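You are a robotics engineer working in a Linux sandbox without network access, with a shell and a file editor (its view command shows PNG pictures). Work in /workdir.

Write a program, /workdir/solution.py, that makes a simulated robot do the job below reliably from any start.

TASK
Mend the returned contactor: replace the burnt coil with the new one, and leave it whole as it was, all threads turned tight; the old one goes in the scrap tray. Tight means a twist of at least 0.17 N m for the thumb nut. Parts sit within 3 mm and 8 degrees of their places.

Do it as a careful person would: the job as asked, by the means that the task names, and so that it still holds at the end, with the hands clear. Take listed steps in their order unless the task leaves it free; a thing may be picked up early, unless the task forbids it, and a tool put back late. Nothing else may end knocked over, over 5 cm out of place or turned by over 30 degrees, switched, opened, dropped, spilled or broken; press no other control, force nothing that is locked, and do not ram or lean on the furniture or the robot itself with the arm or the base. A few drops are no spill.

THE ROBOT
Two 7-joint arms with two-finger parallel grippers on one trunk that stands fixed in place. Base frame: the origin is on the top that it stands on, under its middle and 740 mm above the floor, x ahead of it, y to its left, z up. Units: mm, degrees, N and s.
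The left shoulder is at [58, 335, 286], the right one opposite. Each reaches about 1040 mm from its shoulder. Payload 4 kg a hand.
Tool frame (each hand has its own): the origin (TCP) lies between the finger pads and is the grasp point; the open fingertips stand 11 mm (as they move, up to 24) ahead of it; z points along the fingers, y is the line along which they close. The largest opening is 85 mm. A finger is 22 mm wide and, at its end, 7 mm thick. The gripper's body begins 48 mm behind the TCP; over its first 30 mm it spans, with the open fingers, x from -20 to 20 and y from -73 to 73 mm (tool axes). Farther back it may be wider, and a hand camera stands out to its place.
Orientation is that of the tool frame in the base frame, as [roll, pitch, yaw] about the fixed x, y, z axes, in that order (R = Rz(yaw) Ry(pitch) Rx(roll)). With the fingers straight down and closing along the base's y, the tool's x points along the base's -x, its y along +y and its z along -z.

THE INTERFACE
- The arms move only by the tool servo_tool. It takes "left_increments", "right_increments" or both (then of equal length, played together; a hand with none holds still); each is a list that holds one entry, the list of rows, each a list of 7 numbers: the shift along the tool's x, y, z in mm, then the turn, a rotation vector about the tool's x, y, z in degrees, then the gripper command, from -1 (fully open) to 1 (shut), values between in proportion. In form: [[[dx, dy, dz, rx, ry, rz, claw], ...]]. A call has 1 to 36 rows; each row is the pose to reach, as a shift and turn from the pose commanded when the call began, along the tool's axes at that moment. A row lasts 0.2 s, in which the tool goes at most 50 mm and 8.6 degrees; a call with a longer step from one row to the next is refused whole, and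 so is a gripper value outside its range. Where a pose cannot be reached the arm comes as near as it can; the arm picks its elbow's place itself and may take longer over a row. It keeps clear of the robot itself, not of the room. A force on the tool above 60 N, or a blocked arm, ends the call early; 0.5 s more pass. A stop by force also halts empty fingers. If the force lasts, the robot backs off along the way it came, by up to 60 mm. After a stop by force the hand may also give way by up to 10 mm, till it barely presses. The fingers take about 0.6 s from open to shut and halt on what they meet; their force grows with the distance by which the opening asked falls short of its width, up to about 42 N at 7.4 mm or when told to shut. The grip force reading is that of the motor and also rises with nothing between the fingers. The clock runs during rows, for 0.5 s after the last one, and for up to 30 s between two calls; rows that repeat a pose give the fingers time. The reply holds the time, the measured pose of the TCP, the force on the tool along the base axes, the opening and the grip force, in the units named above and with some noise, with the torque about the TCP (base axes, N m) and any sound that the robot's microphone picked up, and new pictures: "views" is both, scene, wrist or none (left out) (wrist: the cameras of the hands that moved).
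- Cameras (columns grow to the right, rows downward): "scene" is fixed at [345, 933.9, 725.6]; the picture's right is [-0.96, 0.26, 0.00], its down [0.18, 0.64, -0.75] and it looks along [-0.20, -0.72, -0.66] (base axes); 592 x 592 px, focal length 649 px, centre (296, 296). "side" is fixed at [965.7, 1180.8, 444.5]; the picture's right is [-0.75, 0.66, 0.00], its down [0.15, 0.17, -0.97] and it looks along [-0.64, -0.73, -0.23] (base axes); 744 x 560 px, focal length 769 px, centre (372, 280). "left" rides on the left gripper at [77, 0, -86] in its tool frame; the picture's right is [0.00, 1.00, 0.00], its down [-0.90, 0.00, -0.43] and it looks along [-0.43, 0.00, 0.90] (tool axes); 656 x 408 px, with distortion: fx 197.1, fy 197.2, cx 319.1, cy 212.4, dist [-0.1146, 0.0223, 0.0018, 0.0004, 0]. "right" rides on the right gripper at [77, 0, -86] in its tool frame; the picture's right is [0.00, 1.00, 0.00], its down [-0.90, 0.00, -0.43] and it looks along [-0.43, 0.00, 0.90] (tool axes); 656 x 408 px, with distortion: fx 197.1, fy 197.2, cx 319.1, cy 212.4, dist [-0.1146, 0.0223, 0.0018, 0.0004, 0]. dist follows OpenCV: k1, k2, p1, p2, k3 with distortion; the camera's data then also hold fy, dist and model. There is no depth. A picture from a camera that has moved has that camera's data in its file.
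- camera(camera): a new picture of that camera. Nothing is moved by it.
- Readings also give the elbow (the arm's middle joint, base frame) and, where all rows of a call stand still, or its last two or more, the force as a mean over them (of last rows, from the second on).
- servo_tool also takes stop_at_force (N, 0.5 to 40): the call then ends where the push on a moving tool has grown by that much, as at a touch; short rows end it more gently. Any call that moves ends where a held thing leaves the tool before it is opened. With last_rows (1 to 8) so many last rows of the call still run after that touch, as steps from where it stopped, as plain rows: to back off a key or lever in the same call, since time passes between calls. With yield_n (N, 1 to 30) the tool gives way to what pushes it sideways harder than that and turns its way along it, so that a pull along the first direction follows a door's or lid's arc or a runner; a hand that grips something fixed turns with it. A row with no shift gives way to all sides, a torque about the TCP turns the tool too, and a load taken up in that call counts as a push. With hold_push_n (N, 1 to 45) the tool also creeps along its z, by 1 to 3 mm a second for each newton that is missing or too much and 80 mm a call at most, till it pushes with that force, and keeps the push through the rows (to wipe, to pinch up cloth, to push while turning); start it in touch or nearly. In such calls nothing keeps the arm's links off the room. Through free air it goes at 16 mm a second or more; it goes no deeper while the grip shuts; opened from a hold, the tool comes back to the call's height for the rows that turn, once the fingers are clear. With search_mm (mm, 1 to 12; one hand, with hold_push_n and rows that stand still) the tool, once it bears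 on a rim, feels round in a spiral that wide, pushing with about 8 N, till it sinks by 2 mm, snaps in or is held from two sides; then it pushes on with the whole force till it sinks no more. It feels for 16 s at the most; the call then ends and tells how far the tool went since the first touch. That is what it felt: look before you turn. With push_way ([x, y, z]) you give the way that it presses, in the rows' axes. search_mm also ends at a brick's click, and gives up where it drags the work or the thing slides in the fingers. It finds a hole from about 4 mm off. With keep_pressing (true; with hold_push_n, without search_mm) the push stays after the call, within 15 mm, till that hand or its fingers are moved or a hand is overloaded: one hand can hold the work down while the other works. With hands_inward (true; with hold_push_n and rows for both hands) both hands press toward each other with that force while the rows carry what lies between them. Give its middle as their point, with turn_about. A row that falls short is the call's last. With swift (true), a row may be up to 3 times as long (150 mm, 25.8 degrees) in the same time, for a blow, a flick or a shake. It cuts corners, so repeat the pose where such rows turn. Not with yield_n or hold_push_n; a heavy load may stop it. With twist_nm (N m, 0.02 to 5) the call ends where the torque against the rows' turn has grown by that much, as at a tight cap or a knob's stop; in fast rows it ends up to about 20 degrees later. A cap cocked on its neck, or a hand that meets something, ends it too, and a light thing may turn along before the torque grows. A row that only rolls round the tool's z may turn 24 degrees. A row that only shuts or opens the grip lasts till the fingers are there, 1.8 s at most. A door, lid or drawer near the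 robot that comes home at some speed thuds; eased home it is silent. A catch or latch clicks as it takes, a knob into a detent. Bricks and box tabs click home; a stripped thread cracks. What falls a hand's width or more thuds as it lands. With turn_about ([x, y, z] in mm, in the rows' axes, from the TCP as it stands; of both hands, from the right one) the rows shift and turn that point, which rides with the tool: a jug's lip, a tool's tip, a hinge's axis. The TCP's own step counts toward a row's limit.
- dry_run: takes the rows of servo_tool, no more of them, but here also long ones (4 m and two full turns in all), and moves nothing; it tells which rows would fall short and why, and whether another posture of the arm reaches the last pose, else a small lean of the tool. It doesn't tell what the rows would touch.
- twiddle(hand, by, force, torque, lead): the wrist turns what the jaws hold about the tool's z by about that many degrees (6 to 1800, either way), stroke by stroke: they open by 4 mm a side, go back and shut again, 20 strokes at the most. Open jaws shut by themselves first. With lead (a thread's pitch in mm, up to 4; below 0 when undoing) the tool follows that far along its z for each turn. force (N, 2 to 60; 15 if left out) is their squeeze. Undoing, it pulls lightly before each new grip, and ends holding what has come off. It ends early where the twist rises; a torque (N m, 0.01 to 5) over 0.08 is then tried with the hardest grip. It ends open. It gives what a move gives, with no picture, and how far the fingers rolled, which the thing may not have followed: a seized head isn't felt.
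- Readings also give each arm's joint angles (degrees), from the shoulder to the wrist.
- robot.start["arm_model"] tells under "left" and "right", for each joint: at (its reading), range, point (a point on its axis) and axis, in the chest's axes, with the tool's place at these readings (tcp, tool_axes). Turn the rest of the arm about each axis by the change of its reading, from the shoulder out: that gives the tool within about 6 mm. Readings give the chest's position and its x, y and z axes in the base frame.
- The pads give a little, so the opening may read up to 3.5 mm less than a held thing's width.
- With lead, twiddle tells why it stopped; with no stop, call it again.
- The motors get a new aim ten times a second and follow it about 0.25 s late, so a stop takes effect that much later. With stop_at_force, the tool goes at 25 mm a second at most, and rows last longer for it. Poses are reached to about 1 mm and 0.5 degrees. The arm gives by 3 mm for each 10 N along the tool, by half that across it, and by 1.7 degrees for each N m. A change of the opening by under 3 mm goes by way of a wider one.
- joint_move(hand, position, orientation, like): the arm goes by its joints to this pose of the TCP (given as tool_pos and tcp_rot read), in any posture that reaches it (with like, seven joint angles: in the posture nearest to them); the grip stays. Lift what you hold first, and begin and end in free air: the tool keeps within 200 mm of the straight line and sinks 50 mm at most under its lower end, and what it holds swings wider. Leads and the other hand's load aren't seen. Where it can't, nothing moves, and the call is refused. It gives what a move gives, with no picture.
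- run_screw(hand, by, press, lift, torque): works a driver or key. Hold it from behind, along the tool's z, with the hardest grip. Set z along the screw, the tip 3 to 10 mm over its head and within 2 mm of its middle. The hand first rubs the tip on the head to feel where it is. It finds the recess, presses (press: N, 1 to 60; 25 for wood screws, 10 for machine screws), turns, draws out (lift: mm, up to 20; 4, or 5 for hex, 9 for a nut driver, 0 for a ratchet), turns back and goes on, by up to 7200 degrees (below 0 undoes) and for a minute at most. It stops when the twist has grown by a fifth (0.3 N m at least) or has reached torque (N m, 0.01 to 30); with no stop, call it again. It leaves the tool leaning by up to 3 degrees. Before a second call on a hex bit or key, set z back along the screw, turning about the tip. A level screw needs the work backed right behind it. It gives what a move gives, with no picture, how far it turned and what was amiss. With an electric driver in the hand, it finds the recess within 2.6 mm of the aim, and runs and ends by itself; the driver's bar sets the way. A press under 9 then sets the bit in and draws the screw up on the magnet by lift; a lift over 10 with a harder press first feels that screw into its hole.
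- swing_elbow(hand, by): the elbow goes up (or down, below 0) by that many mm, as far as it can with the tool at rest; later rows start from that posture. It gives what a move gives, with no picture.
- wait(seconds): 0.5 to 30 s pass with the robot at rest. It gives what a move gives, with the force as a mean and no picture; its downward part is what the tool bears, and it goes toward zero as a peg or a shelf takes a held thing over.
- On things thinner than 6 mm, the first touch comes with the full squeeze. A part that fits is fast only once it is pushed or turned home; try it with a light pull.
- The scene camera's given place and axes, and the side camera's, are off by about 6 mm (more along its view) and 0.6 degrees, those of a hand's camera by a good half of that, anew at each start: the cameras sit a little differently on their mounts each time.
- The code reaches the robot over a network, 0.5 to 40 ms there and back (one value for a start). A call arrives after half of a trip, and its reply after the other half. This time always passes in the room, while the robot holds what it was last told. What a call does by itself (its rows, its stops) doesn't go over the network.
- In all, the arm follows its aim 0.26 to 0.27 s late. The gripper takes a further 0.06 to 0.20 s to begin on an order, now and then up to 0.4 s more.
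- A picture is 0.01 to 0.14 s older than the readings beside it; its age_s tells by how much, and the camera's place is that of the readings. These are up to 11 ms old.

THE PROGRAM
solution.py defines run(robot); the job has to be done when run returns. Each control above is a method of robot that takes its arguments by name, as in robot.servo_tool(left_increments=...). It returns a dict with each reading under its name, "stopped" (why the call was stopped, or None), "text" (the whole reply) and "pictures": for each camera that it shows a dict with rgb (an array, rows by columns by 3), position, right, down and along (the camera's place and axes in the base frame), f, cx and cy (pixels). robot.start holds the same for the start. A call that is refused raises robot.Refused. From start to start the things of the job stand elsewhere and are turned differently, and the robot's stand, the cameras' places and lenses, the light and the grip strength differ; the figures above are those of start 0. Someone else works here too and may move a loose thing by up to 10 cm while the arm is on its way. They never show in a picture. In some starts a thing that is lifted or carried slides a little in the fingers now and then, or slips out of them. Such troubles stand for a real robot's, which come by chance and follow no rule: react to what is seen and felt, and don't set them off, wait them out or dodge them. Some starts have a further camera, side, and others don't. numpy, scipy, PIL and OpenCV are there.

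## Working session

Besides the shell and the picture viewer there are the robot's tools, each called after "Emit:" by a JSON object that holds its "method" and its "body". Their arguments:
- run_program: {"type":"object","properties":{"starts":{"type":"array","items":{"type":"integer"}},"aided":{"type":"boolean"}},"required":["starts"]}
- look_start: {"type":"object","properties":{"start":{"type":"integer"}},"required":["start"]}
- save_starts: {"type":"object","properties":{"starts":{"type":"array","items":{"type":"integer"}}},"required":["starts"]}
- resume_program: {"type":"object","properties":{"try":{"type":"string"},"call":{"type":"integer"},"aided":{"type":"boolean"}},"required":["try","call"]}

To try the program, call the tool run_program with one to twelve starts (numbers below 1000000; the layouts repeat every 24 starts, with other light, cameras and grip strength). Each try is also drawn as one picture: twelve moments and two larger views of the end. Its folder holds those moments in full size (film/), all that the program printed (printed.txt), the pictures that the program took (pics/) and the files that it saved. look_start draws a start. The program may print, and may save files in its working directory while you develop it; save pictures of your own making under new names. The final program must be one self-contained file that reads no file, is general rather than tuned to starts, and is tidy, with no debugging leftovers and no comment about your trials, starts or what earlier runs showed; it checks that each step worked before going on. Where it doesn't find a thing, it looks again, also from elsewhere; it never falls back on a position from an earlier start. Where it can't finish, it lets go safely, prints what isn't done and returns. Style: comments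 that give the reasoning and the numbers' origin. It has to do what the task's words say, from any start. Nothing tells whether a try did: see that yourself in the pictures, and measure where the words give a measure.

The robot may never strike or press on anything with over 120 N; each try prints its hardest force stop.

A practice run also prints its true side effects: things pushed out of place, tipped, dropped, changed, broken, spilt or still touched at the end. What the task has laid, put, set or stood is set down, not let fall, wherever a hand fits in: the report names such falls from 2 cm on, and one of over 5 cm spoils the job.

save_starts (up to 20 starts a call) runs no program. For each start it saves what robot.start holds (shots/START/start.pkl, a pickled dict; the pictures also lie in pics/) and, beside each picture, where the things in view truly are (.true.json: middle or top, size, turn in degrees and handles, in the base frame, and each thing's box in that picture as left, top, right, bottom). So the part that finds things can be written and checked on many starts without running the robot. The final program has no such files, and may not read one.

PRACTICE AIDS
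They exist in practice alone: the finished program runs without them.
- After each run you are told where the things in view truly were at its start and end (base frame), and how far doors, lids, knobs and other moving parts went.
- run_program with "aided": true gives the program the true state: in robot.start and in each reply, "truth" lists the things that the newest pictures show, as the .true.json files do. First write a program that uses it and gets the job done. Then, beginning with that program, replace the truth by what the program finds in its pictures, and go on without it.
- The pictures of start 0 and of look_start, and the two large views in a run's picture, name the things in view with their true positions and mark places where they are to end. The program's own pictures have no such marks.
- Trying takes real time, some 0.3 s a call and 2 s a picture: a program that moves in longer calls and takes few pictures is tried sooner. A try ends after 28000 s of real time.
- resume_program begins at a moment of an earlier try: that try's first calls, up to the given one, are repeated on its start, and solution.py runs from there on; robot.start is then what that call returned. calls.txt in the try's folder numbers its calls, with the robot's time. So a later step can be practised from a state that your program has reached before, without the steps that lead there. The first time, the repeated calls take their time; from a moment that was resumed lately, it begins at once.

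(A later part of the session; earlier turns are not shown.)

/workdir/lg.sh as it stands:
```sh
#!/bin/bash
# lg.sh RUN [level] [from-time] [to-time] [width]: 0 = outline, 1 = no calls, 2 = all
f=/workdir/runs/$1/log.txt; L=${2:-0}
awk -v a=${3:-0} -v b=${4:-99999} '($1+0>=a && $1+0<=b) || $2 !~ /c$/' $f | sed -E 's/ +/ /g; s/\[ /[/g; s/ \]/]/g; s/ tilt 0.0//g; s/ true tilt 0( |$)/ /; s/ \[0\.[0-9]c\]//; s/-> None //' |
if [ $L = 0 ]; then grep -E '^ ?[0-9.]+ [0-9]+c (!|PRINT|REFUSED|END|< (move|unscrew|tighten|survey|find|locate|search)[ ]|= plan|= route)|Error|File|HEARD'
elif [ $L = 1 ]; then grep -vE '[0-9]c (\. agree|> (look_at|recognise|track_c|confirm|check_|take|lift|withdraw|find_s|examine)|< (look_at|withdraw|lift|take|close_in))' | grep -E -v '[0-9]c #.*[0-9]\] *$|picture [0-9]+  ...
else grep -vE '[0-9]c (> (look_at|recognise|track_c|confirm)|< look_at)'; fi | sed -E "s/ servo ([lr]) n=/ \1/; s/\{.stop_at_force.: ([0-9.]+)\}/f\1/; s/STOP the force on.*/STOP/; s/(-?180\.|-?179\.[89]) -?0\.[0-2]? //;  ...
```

View /workdir/pics/m.png

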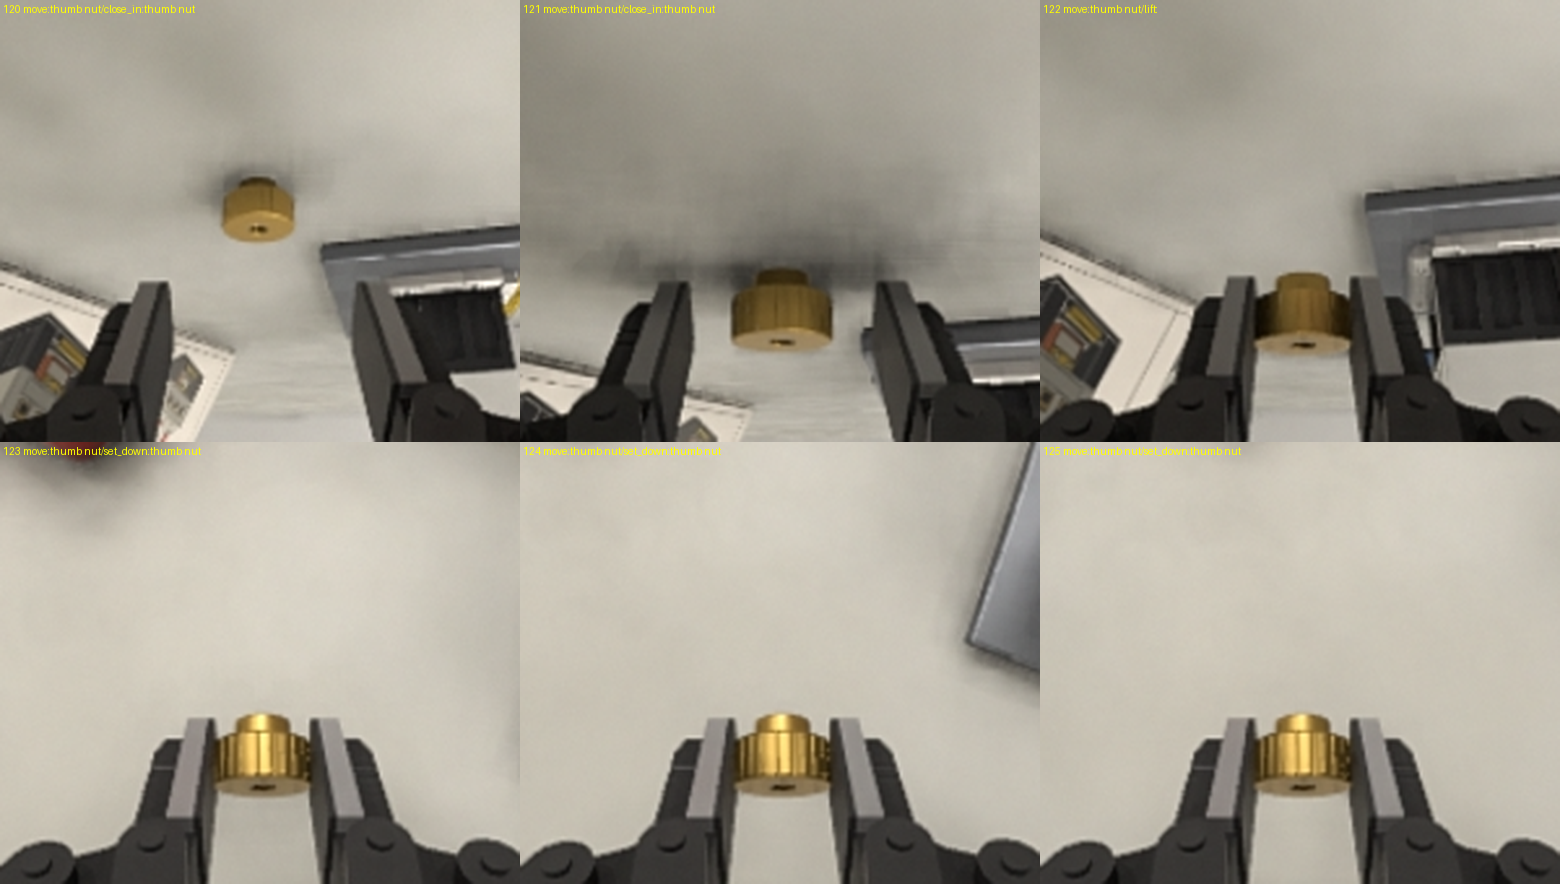

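```bash
cd /workdir && ./lg.sh 042_start733 2 1057.8 1057.9 250 | grep '\. agree' | sed -E 's/.*agree thumb nut //' | head -14; cat src/c_vision.py
```

```text
e=0.33 c=0.56 q=0.61 at [222.1 -4.3 53.5] yaw 119.3 tilt 0.2
e=0.39 c=0.62 q=0.70 at [222.1 -4.2 47.8] yaw 119.3 tilt 0.2
e=0.32 c=0.56 q=0.60 at [222.3 -4.1 52.9] yaw 119.3 tilt 2.2
e=0.26 c=0.54 q=0.52 at [225.7 -1.2 52.3] yaw 119.0 tilt 17.0
e=0.26 c=0.48 q=0.50 at [219.3 -8.7 54.] yaw 118.7 tilt 14.3
e=0.26 c=0.30 q=0.41 at [232.7 0.4 53.7] yaw 118.6 tilt 32.4
e=0.28 c=0.30 q=0.43 at [211.7 -8.4 61.3] yaw 117.8 tilt 32.1
e=0.40 c=0.63 q=0.72 at [222.1 -3.9 46.6] yaw 119.3 tilt 1.6
e=0.27 c=0.63 q=0.58 at [226.1 -3.1 46.1] yaw 119.3 tilt 14.4
e=0.32 c=0.58 q=0.61 at [221.3 -4.5 49.1] yaw 118.7 tilt 4.2
e=0.27 c=0.34 q=0.44 at [233.1 -0.2 47.2] yaw 118.7 tilt 30.3
e=0.30 c=0.36 q=0.48 at [212.8 -8.5 56.4] yaw 118.1 tilt 29.3
e=0.42 c=0.74 q=0.78 at [222.2 -3.6 37.7] yaw 119.3 tilt 1.2
e=0.34 c=0.73 q=0.71 at [226.4 -2. 36.2] yaw 119.1 tilt 17.3


# ---------------------------------------------------------------------------
# Seeing: the models are laid over the pictures and moved till they match.
# ---------------------------------------------------------------------------

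def sample(image, uv):
    flat = np.asarray(uv, np.float32).reshape(-1, 2)
    table = np.resize(flat, (len(flat) // 512 + 1, 512, 2))    # remap takes no very long rows
    values = cv2.remap(image, table, None, cv2.INTER_LINEAR, borderMode=cv2.BORDER_REPLICATE)
    return values.reshape(-1, 3)[:len(flat)].reshape(*uv.shape[:-1], 3)


def colour_of(tone):
    """Brightness and two hues of pixels, such that shading changes only the first."""
    r, g, b = np.moveaxis(tone, -1, 0)
    light = (r + g + b) / 3
    return np.stack([np.log(light + 0.08), (r - g) / (light + 0.15), ((r + g) / 2 - b) / (light + 0.15)], -1)


def likelihood(colour, material):
    """Log density of a colour on a material, with long tails for glints and blurred edges."""
    off = np.sum(((colour - MEAN[material]) / SPREAD[material]) ** 2, axis=-1)
    return -4.5 * np.log1p(off / 6) - np.log(SPREAD[material]).sum(-1)


def evidence(colour, material, behind):
    """How much better a colour fits the material than whatever would be seen without it."""
    ground = np.maximum(likelihood(colour, MATERIALS.index('bench')), likelihood(colour, MATERIALS.index('shade')) - 1)
    ground = np.maximum(ground - np.where(behind == 0, 0, 2), likelihood(colour, behind))
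    gain = likelihood(colour, material) - np.maximum(ground, 0)
    # A pale part on the pale bench tells nothing either way, so a small loss counts as none.
    return np.clip(gain - np.clip(gain, -1.5, 0), -3, 3) / 3


class Camera:
    """The correction to a camera's given place, in its own axes, and how well that is known."""

    def __init__(self):
        self.mount = np.eye(4)
        self.stiffness = np.diag(1 / np.square((3, 3, 6, 0.35, 0.35, 0.35)))    # the stated errors


class View:
    def __init__(self, picture, camera, near=()):
        self.camera, self.near = camera, list(near)
        u, _, vt = np.linalg.svd(np.column_stack([picture['right'], picture['down'], picture['along']]))
        self.given = frame(picture['position'], u @ vt)
        self.focal = np.array([picture['f'], picture.get('fy', picture['f'])])
        self.middle = np.array([picture['cx'], picture['cy']]) - 0.5
        self.dist = np.array(picture.get('dist', np.zeros(5)), float)
        rgb = np.asarray(picture['rgb'], np.float32)
        # Most of the brighter half of a picture is bench: that sets white balance and exposure.
        pixels = rgb[::6, ::6].reshape(-1, 3)
        light = pixels.min(1)
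        self.tone = rgb / np.maximum(np.median(pixels[light >= np.median(light)], axis=0), 1)

    @property
    def pose(self):
        return self.given @ self.camera.mount

    @property
    def eye(self):
        return self.pose[:3, 3]

    def project(self, points):
        """Pixel coordinates, and whether they lie in the picture."""
        local = apply(inv(self.pose), points)
        x, y = np.moveaxis(local[..., :2] / np.maximum(local[..., 2:], 1), -1, 0)
        k1, k2, p1, p2, k3 = self.dist
        r2 = np.minimum(x * x + y * y, 9)
        radial = 1 + r2 * (k1 + r2 * (k2 + r2 * k3))
        uv = self.middle + self.focal * np.stack([x * radial + 2 * p1 * x * y + p2 * (r2 + 2 * x * x),
                                                  y * radial + 2 * p2 * x * y + p1 * (r2 + 2 * y * y)], -1)
        inside = (uv > 2).all(-1) & (uv < np.array(self.tone.shape[1::-1]) - 3).all(-1)
        return uv, inside & (local[..., 2] > 20) & (r2 < 4)

    def pixel(self, point):
        """The width of a pixel at that point, in mm."""
        return norm(point - self.eye) / self.focal[0]

    def grid(self, centre, step, count):
        """A square of points around centre, facing the camera, and its two directions."""
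        across = swing(Z, unit(centre - self.eye))[:, :2].T
        ticks = np.arange(-count, count + 1) * step
        return centre + np.stack(np.meshgrid(ticks, ticks), -1) @ across, across

    def trace(self, things, points, robot=True):
        """What is seen toward the points: distance, index of the thing, material, face number.

        The robot's own parts count as things past the end of the list."""
        rays = unit(points.reshape(-1, 3) - self.eye)
        depth = np.full(len(rays), np.inf)
        owner, material, face = np.full(len(rays), -1), np.zeros(len(rays), int), np.zeros(len(rays))
        for index, thing in enumerate([*things, *self.near * robot]):
            shape, toward = thing.shape, thing.centre - self.eye
            some = np.flatnonzero(rays @ toward > np.sqrt(max(0, toward @ toward - shape.radius ** 2)) - 1)
            if not len(some):
                continue
            eye, local = apply(inv(thing.pose), self.eye), rays[some] @ thing.pose[:3, :3]
            far, solid, axis = shape.cast(eye, local)
            nearer = far < depth[some]
            some, far, solid, axis, local = some[nearer], far[nearer], solid[nearer], axis[nearer], local[nearer]
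            level = (eye + local * far[:, None])[np.arange(len(far)), axis]
            level = np.where(shape.round[solid] & (axis < 2), solid, level)
            depth[some], owner[some], material[some] = far, index, shape.material[solid]
            face[some] = 1e5 * (index + 1) + 1e3 * (4 * material[some] + axis) + level
        return [a.reshape(points.shape[:-1]) for a in (depth, owner, material, face)]


def match_edges(view, thing, others, reach):
    """Looks for each visible edge of the model within reach pixels of where it should be.

    Returns the points, the directions across the edges, the offsets found along these (mm),
    the width of a pixel there, and how clear each edge was (0 to 1)."""
    spacing = max(3 * view.pixel(thing.centre), thing.shape.radius / 16)
    points, along, _ = thing.shape.outline(apply(inv(thing.pose), view.eye), spacing)
    points, along = apply(thing.pose, points), along @ thing.pose[:3, :3].T
    across = np.cross(unit(points - view.eye), along)
    keep = view.project(points)[1] & (norm(across) > 0.3)
    points, along, across = points[keep], along[keep], unit(across[keep])
    pixel = view.pixel(points)
    aside = across * pixel[:, None]
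    depth, owner, material, face = view.trace([thing, *others], points + np.multiply.outer([-0.7, 0, 0.7], aside))
    keep = ((depth[1] > norm(points - view.eye) - 0.8) & (np.abs(face[0] - face[2]) > 0.5)
            & (owner == 0).any(0) & (owner <= len(others)).all(0))
    points, along, across, pixel, aside = (a[keep] for a in (points, along, across, pixel, aside))
    material = material[:, keep]

    # The profile across each edge, in half pixels, averaged over three pixels along it.
    offsets = np.arange(-2 * reach - 3, 2 * reach + 4) / 2
    uv = view.project(points)[0]
    step, slide = view.project(points + aside)[0] - uv, unit(view.project(points + 0.1 * along)[0] - uv)
    line = uv[:, None] + offsets[:, None] * step[:, None]
    profile = np.mean([sample(view.tone, line + s * slide[:, None]) for s in (-1, 0, 1)], axis=0)
    slope = norm(profile[:, 4:] + profile[:, 3:-1] - profile[:, 1:-3] - profile[:, :-4]) / 2
    before, peak, after = slope[:, :-2], slope[:, 1:-1], slope[:, 2:]
    contrast = peak / (profile[:, 3:-3].mean(-1) + 0.2)
    clear = contrast ** 2 / (contrast ** 2 + 0.1 ** 2) * ((peak >= before) & (peak > after))
    colour = colour_of(profile)
    sides = likelihood(colour[:, :-6], material[0][:, None]) + likelihood(colour[:, 6:], material[2][:, None])
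    merit = (np.log(clear + 1e-3) + 0.5 * np.log(contrast + 1e-3) + 0.15 * sides
             - (offsets[3:-3] / reach) ** 2)
    best = np.arange(len(points)), merit.argmax(1)
    bend = np.minimum(before[best] - 2 * peak[best] + after[best], -1e-6)
    found = offsets[3:-3][best[1]] + np.clip((before[best] - after[best]) / bend, -1, 1) / 4
    return points, across, found * pixel, pixel, clear[best]


# How far a pose may be off (mm and degrees), by the way a thing is supported.
LEVEL = (10, 10, 0.01, 0.01, 0.01, 10)
FREE = (6, 6, 6, 8, 8, 8)
PINCHED = (0.3, 0.3, 4, 0.4, 0.4, 0.4)    # between the pads, its weight may make it slide down
SWUNG = (3, 3, 4, 6, 6, 1)                # and it may turn about the line between them
FIXED = (0.01,) * 6


def fit(thing, views, others, spread, reaches=(6, 4, 3, 2, 2), calibrate=0.0):
    """Moves the thing till its edges lie on those in the pictures (Gauss-Newton).

    With calibrate, the camera's place on its mount is solved for as well. Its value is the share
    of the knowledge gained that is kept, as errors of the model do not average out."""
    camera = views[0].camera
    stiffness, total = np.zeros((12, 12)), np.zeros(12)
    stiffness[:6, :6] = np.diag(1 / np.square(spread))
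    stiffness[6:, 6:] = camera.stiffness if calibrate else 1e9 * np.eye(6)
    for reach in reaches:
        table = []
        for view in views:
            points, across, found, pixel, clear = match_edges(view, thing, others, reach)
            by_thing = np.c_[across, np.radians(np.cross(points - thing.centre, across))]
            by_eye = np.c_[across, np.radians(np.cross(points - view.eye, across))]
            by_camera = -by_eye @ np.kron(np.eye(2), view.pose[:3, :3])
            table.append(np.c_[np.c_[by_thing, by_camera, found] / pixel[:, None], clear])
        rows, offsets, weights = np.split(np.vstack(table), [12, 13], axis=1)
        step = np.zeros(12)
        for width in reach * np.array([1, 0.6, 0.4, 0.3, 0.25]):
            weighted = (rows * weights / (1 + ((offsets - rows @ step[:, None]) / width) ** 2)).T
            normal = weighted @ rows + stiffness
            step = np.linalg.solve(normal, weighted @ offsets[:, 0] - stiffness @ total)
        total += step
        thing.pose = shifted(turned(thing.pose, step[3:6], thing.centre), step[:3])
        if calibrate:
            camera.mount = camera.mount @ frame(step[6:9], rot(step[9:]))
    if calibrate:
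        camera.stiffness += calibrate * (np.linalg.inv(np.linalg.inv(normal)[6:, 6:]) - camera.stiffness)


def agreement(thing, views, others):
    """The share of the model's edges that the pictures show, and the mean evidence of its colours."""
    edges, colours = [np.zeros(10)], [np.zeros(10)]    # a thing hardly in view is not well seen
    for view in views:
        _, _, found, pixel, clear = match_edges(view, thing, others, 2)
        edges.append(clear * np.exp(-0.5 * (found / pixel / 0.8) ** 2))
        points, _ = view.grid(thing.centre, thing.shape.radius / 18, 20)
        uv, inside = view.project(points)
        _, owner, material, _ = view.trace([thing, *others], points)
        shown = inside & (owner == 0)
        if shown.any():
            behind = view.trace(others, points[shown])[2]
            colours.append(evidence(colour_of(sample(view.tone, uv[shown])), material[shown], behind))
    return np.concatenate(edges).mean(), np.concatenate(colours).mean()


def grain(image):
    """The direction of the edges in a small picture, as a doubled angle times their clearness."""
    gx, gy = (cv2.Sobel(image, cv2.CV_32F, *d) / 4 for d in ((1, 0), (0, 1)))
    xx, yy, xy = ((a * b).sum(-1) for a, b in ((gx, gx), (gy, gy), (gx, gy)))
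    floor = (0.15 * (image.mean(-1) + 0.2)) ** 2
    return cv2.GaussianBlur(np.stack([xx - yy, 2 * xy], -1) / (xx + yy + floor)[..., None], (0, 0), 0.7)


def smoothed(view, centre, step):
    return cv2.GaussianBlur(view.tone, (0, 0), max(0.3, 0.4 * step / view.pixel(centre)))


def template_scores(shape, attitudes, view, others, centre, step, size, margin):
    """Slides a small drawing of the shape in each attitude over the picture around centre."""
    points, across = view.grid(centre, step, size + margin)
    uv, inside = view.project(points)
    depth, owner, behind, _ = view.trace(others, points)
    shown = inside & (depth > norm(centre - view.eye) - 0.5 * shape.radius) & (owner < len(others))
    tone = sample(smoothed(view, centre, step), uv)
    materials = np.unique(shape.material)
    layers = np.dstack([*(evidence(colour_of(tone), m, behind) for m in materials), grain(tone)]) * shown[..., None]
    side = 2 * size + 1
    patches = np.lib.stride_tricks.sliding_window_view(layers.astype(np.float32), (side, side), (0, 1))
    patches = patches.reshape((2 * margin + 1) ** 2, -1)

    rays = unit(view.grid(centre, step, size)[0].reshape(-1, 3) - view.eye)
    paint = np.random.default_rng(0).random((3 * len(MATERIALS) + 1, 3), np.float32)
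    drawings = []
    for R in attitudes:
        far, solid, axis = shape.cast((view.eye - centre) @ R + shape.centre, rays @ R)
        material = np.where(np.isfinite(far), shape.material[solid], -1).reshape(side, side)
        edges = grain(paint[np.where(material < 0, -1, 3 * material + axis.reshape(side, side))])
        # Edges are scaled so that a busy drawing has no advantage over a plain one.
        edges *= 2 * size / (np.sqrt((edges ** 2).sum()) + 1e-6)
        drawings.append(np.concatenate([material == materials[:, None, None], np.moveaxis(edges, -1, 0)]).ravel())
    return (patches @ np.array(drawings, np.float32).T).reshape(2 * margin + 1, 2 * margin + 1, -1), across


def propose(shape, attitudes, views, others, centre, radius, supports, count):
    """The best few poses of a shape that rests at one of the heights in supports near centre."""
    size = 15
    step = shape.radius / (size - 1)
    ticks = np.arange(-radius, radius + 1, step)
    drops = np.round([-((shape.hull - shape.centre) @ R[2]).min() for R in attitudes], 1)
    ground = np.array(list(itertools.product(centre[0] + ticks, centre[1] + ticks, supports)))
    centre = ground.mean(0) + drops.mean() * Z
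    margin = min(22, int(np.abs([ground + drop * Z - centre for drop in (drops.min(), drops.max())]).max() / step) + 2)
    tables = [(view.eye, *template_scores(shape, attitudes, view, others, centre, step, size, margin))
              for view in views if view.project(centre)[1]]
    best, places = np.zeros(len(attitudes)), np.zeros((len(attitudes), 3))
    for drop in set(drops):    # attitudes that put the centre at the same height are looked up together
        some = np.flatnonzero(drops == drop)
        total = np.zeros((len(ground), len(some)), np.float32)
        for eye, scores, across in tables:
            rays, toward = ground + drop * Z - eye, centre - eye
            on_grid = (rays * (toward @ toward / (rays @ toward))[:, None] - toward) @ across.T
            cell = np.clip(np.rint(on_grid / step).astype(int) + margin, 0, 2 * margin)
            total += scores[..., some][cell[:, 1], cell[:, 0]]
        best[some], places[some] = total.max(0), ground[total.argmax(0)] + drop * Z
    poses = []
    for a in np.argsort(-best):
        R = attitudes[a]
        if len(poses) < count and all(norm(rotvec(R.T @ pose[:3, :3])) > 25 for pose in poses):
            poses.append(frame(places[a] - R @ shape.centre, R))
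    return poses, best.max() / size ** 2


def seeds(telltales, size, height, views, others, centre, radius):
    """Places where unexplained patches of the telltale colours show, the strongest first."""
    step = max(4.0, size / 6)
    ticks = np.arange(-radius, radius + 1, step)
    points = np.stack([*np.meshgrid(centre[0] + ticks, centre[1] + ticks), np.full((len(ticks),) * 2, height)], -1)
    votes, voters = 0, 1
    for view in views:
        uv, inside = view.project(points)
        _, owner, behind, _ = view.trace(others, points, robot=False)
        colour = colour_of(sample(view.tone, uv))
        # What belongs to a known thing is no news, and neither is the blur along its rim.
        ground = cv2.dilate(behind.astype(np.uint8), np.ones((5, 5)))    # strong colours come last in the list
        signs = [weight * evidence(colour, MATERIALS.index(m), ground) * ~grown(behind == MATERIALS.index(m), 2)
                 for m, weight in telltales.items()]
        drawn_on = [i for i, other in enumerate(others) if other.shape in (LEAFLET, LEAFLET_STAND)]
        shown = inside & ~grown(np.isin(owner, drawn_on), 2)
        # The robot's model is a little too large. Where it stands, only warm colours are sure not to be its own.
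        robot = grown(view.trace([], points)[1] >= 0, 2)
        sign = np.maximum(np.max(signs, axis=0), 0) * shown * (~robot | (colour[..., 1:].max(-1) > 0.25))
        shown &= ~robot
        # A patch much larger than the thing is something else.
        patch = cv2.GaussianBlur(sign, (0, 0), 0.35 * size / step) - cv2.GaussianBlur(sign, (0, 0), 1.2 * size / step)
        # Things beyond the bench show at another place in each picture, so no one picture counts for much.
        patch = np.maximum(patch, 0)
        votes, voters = votes + patch / (patch + 0.05), voters + cv2.GaussianBlur(1.0 * shown, (0, 0), 2)
    strength = votes / voters
    window = np.ones((int(2 * size / step) | 1,) * 2)
    peaks = (strength >= cv2.dilate(strength, window)) & (strength > 0.04)
    return points[peaks][np.argsort(-strength[peaks])]


def grown(mask, cells):
    return cv2.dilate(mask.astype(np.uint8), np.ones((2 * cells + 1,) * 2)).astype(bool)
```

```bash
cd /workdir && ./lg.sh 042_start720 0 0 9999 200 | grep -n -i -B2 -A12 'FORCED DROP burnt' | head -60
```

```text
19- 456.0 32c < find scrap tray: c=[190.6 510.1 15.] yaw 127.2 | err [-0.4 0.1 -0.] dyaw 0.2
20- 456.0 32c = plan(burnt coil, tray, None) -> Step(Grasp(right at [0. -1.5 33.] y=[0. -1. 0.] z=[0. 0. -1.] w=45.0 o=67) -> [201.8 503.7 11.3] yaw -90.2 tilt 24.0 last=True) burnt coil: c=[111.4 175. 4
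21: 483.0 33c PRINT FORCED DROP burnt coil from [200.3 489.8 96.7]
22- 486.5 33c ! set_down Mishap the burnt coil slipped out of the fingers
23- 486.5 33c ! move Mishap the burnt coil slipped out of the fingers
24- 486.5 33c PRINT Trying again: the burnt coil slipped out of the fingers.
25- 516.1 34c < locate burnt coil: c=[198.3 503.3 22.] yaw -116.6 tilt 90.0 | err [-1. -0.3 0.] dyaw 75.4 true tilt 90 [1.3c]
26- 516.1 35c = plan(burnt coil, tray, None) -> Step(Grasp(left at [-12.5 3.4 15.5] y=[0. 0. 1.] z=[1. -0.3 0.] w=31.1 o=53) -> [177.9 519.2 22.] yaw -19.4 tilt 90.0 last=True) burnt coil: c=[198.3 503.3
27- 543.7 35c < move burnt coil: c=[189.3 510.9 22.] yaw 98.0 tilt 90.0 | err [-0.8 -0.6 -0.] dyaw -19.0 true tilt 90 [2.2c]
28- 543.7 35c = plan(new coil, seat, None) -> Step(Grasp(right at [0. -1.5 33.] y=[0. -1. 0.] z=[0. 0. -1.] w=45.0 o=53) -> [109.7 174.9 25.] yaw 89.7 last=True) new coil: c=[68.9 -101.5 20.5] yaw 25.7 t
29- 595.1 37c < move new coil: c=[112.4 175. 40.5] yaw 89.7 | err [-0.6 0. -0.5] dyaw -0.3 [1.8c]
30- 595.1 37c = plan(armature, seat, None) -> Step(Grasp(right at [0. 0. 40.] y=[0. -1. 0.] z=[0. 0. -1.] w=45.6 o=68) -> [110.9 175.1 49.] yaw 89.7 last=True) armature: c=[250.2 156.1 21.1] yaw 60.4 | e
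31- 625.4 39c < move armature: c=[110.7 176. 70.1] yaw 89.8 | err [-0.3 -0. 0.1] dyaw -0.2 [2.0c]
32- 625.4 39c = plan(head, seat, None) -> Step(Grasp(right at [0. 0. 36.] y=[0. -1. 0.] z=[0. 0. -1.] w=56.2 o=78) -> [110.7 176. 56.] yaw 89.8 last=True) head: c=[250. 316.1 23.1] yaw 90.6 | err [-0. 0.
33- 634.5 39c ! confirm Mishap the head is not where it was
```

```bash
cd /workdir && ./lg.sh 042_start733 2 640 720 200 | grep -E 'agree head|picture|confirm|examine' | head -50; echo; ./lg.sh 042_start720 2 628 660 200 | grep -E 'agree head|picture|confirm|examine' | head -30
```

```text
 643.3 39c #282 picture 75 right
 643.3 39c . agree head e=0.67 c=0.01 q=0.67 at [283.7 -142.8 -0.] yaw -119.6
 643.3 39c < confirm -> 0.19 head: c=[283.7 -142.8 23.1] yaw -119.6 | err [-0.3 0.2 0.1] dyaw 0.4
 647.1 39c #285 picture 76 right
 647.1 39c . agree head e=0.45 c=0.07 q=0.48 at [283.9 -142.8 -0.] yaw -119.3
 647.1 39c ! confirm Mishap the head is not where it was
 651.6 39c > examine(head, [283.7 -142.8 10.], list11)
 657.3 39c #291 picture 77 right
 661.9 39c #293 picture 78 right
 666.5 39c #295 picture 79 right
 666.5 39c . agree head e=0.59 c=0.02 q=0.61 at [284.1 -142.9 0.1] yaw 60.5 tilt 0.4
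 666.5 40c . agree head e=0.29 c=-0.28 q=0.15 at [284.8 -142.8 50.6] yaw -119.3 tilt 178.5
 666.5 40c . agree head e=0.25 c=-0.12 q=0.19 at [310.1 -157.8 21.5] yaw 60.6 tilt 93.6
 666.5 40c . agree head e=0.12 c=-0.07 q=0.08 at [320.2 -118.3 40.5] yaw 0.8 tilt 88.5
 666.5 40c . agree head e=0.11 c=-0.03 q=0.09 at [318.8 -87.3 41.5] yaw -32.5 tilt 90.1
 666.5 40c . agree head e=0.24 c=-0.15 q=0.17 at [256.7 -127.4 26.3] yaw -119.7 tilt 93.7
 666.5 41c . agree head e=0.59 c=0.02 q=0.61 at [284.1 -142.9 0.1] yaw -119.5 tilt 0.4
 666.5 42c . agree head e=0.54 c=0.03 q=0.56 at [285.3 -143.4 0.1] yaw 60.8 tilt 1.9
 666.5 42c . agree head e=0.19 c=-0.05 q=0.16 at [280.2 -132.2 5.8] yaw -119.4 tilt 12.2
 666.5 42c . agree head e=0.27 c=-0.01 q=0.27 at [288.1 -135.2 8.7] yaw -122.8 tilt 13.0
 666.5 42c . agree head e=0.20 c=-0.06 q=0.16 at [277. -156. 44.1] yaw 74.0 tilt 50.9
 666.5 42c . agree head e=0.19 c=-0.04 q=0.17 at [290.4 -145.6 6.1] yaw 54.7 tilt 14.9
 666.5 43c . agree head e=0.18 c=-0.07 q=0.14 at [273.6 -144.8 18.1] yaw 50.4 tilt 31.8
 666.5 43c . agree head e=0.14 c=-0.05 q=0.11 at [278.4 -158.3 38.6] yaw 44.8 tilt 45.0
 666.5 43c . agree head e=0.14 c=-0.05 q=0.11 at [299.1 -154.9 23.1] yaw 67.9 tilt 31.1
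 666.5 43c . agree head e=0.59 c=0.02 q=0.60 at [283.9 -142.8 0.] yaw -119.5
 666.5 43c < examine -> True head: c=[283.9 -142.8 23.1] yaw -119.5 | err [-0.1 0.2 0.1] dyaw 0.5 [4.1c]
 678.6 43c #299 picture 80 right
 678.6 43c . agree head e=0.67 c=0.01 q=0.67 at [283.6 -143. -0.] yaw -119.5
 678.6 43c < confirm -> 0.39 head: c=[283.6 -143. 23.1] yaw -119.5 | err [-0.4 -0. 0.1] dyaw 0.5
 682.6 43c #302 picture 81 right
 682.6 44c . agree head e=0.45 c=0.08 q=0.49 at [284. -142.4 -0.] yaw -119.4
 682.6 44c ! confirm Mishap the head is not where it was
 687.0 44c > examine(head, [283.6 -143. 10.], list11)
 692.7 44c #308 picture 82 right
 698.5 44c #311 picture 83 right
 703.1 44c #313 picture 84 right
 703.1 44c . agree head e=0.61 c=0.02 q=0.62 at [284.1 -143. 0.3] yaw 60.4 tilt 0.3
 703.1 44c . agree head e=0.31 c=-0.28 q=0.17 at [283.7 -142.2 50.5] yaw -119.2 tilt 178.6
 703.1 44c . agree head e=0.27 c=-0.12 q=0.20 at [309.7 -157.9 21.3] yaw 60.7 tilt 93.1
 703.1 45c . agree head e=0.15 c=-0.06 q=0.12 at [321.4 -126.6 41.2] yaw -24.6 tilt 87.1
 703.1 45c . agree head e=0.11 c=-0.03 q=0.09 at [319.5 -89.1 40.5] yaw -4.7 tilt 87.6
 703.1 45c . agree head e=0.11 c=-0.06 q=0.08 at [286.1 -96.4 42.6] yaw -80.8 tilt 92.2
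 703.1 45c . agree head e=0.61 c=0.02 q=0.62 at [284.1 -143. 0.3] yaw -119.6 tilt 0.4
 703.1 46c . agree head e=0.57 c=0.03 q=0.58 at [285. -143.5 0.2] yaw 60.6 tilt 1.6
 703.1 47c . agree head e=0.29 c=-0.06 q=0.27 at [279.1 -135.1 4.7] yaw -118.7 tilt 12.9
 703.1 47c . agree head e=0.30 c=-0.01 q=0.29 at [288.3 -136.1 8.5] yaw -122.5 tilt 11.9
 703.1 47c . agree head e=0.24 c=-0.06 q=0.20 at [280.3 -155.8 39.] yaw 43.8 tilt 48.7
 703.1 47c . agree head e=0.17 c=-0.07 q=0.13 at [273.4 -144.7 16.5] yaw 50.9 tilt 29.4
 703.1 47c . agree head e=0.20 c=-0.03 q=0.19 at [291.7 -145.5 5.6] yaw 55.3 tilt 15.9

 630.7 39c #278 picture 72 right
 630.7 39c . agree head e=0.54 c=-0.00 q=0.54 at [249.7 316.2 -0.] yaw 90.6
 630.7 39c < confirm -> 0.31 head: c=[249.7 316.2 23.1] yaw 90.6 | err [-0.3 0.2 0.1] dyaw 0.6
 634.5 39c #281 picture 73 right
 634.5 39c . agree head e=0.47 c=0.03 q=0.48 at [249.6 316.5 -0.] yaw 90.5
 634.5 39c ! confirm Mishap the head is not where it was
 638.9 39c > examine(head, [249.7 316.2 10.], list11)
 643.1 40c #287 picture 74 right
 646.1 40c #289 picture 75 right
 650.7 40c #291 picture 76 right
 650.7 40c . agree head e=0.53 c=0.05 q=0.55 at [246.8 315.9 0.3] yaw 91.2 tilt 3.9
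 650.7 40c . agree head e=0.29 c=-0.20 q=0.20 at [248.4 314.9 49.] yaw -87.8 tilt 177.5
 650.7 40c . agree head e=0.26 c=-0.07 q=0.22 at [221. 315.2 19.1] yaw -89.2 tilt 91.7
 650.7 40c . agree head e=0.28 c=-0.09 q=0.24 at [275.6 316.1 16.9] yaw 91.8 tilt 84.3
 650.7 41c . agree head e=0.21 c=-0.04 q=0.19 at [236.9 302.3 -2.3] yaw 112.1 tilt 4.2
 650.7 41c . agree head e=0.13 c=-0.06 q=0.10 at [261.6 296.5 -2.2] yaw 19.0 tilt 1.5
 650.7 41c . agree head e=0.52 c=0.05 q=0.55 at [247. 315.9 0.3] yaw 91.3 tilt 3.7
 650.7 42c . agree head e=0.50 c=0.03 q=0.52 at [245.9 314.2 -2.4] yaw 90.8 tilt 5.1
 650.7 42c . agree head e=0.22 c=-0.03 q=0.21 at [234.5 304.7 5.4] yaw -72.1 tilt 16.9
 650.7 43c . agree head e=0.14 c=-0.03 q=0.13 at [262.1 304.2 13.3] yaw 73.2 tilt 23.6
 650.7 43c . agree head e=0.42 c=-0.02 q=0.41 at [247. 336.9 12.6] yaw -91.8 tilt 27.5
 650.7 43c . agree head e=0.29 c=-0.20 q=0.19 at [248.4 314.7 48.7] yaw -87.5 tilt 177.3
 650.7 43c . agree head e=0.22 c=-0.06 q=0.19 at [262.1 289.5 -4.2] yaw 0.6 tilt 6.0
 650.7 43c . agree head e=0.14 c=-0.19 q=0.05 at [249.7 305.1 51.4] yaw 98.9 tilt 162.0
 650.7 44c . agree head e=0.12 c=-0.08 q=0.09 at [264.2 316.5 39.2] yaw -90.2 tilt 42.7
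 650.7 44c . agree head e=0.58 c=0.04 q=0.60 at [249.7 316.3 0.] yaw 90.4
 650.7 44c < examine -> True head: c=[249.7 316.3 23.1] yaw 90.4 | err [-0.3 0.3 0.1] dyaw 0.4 [4.3c]
```

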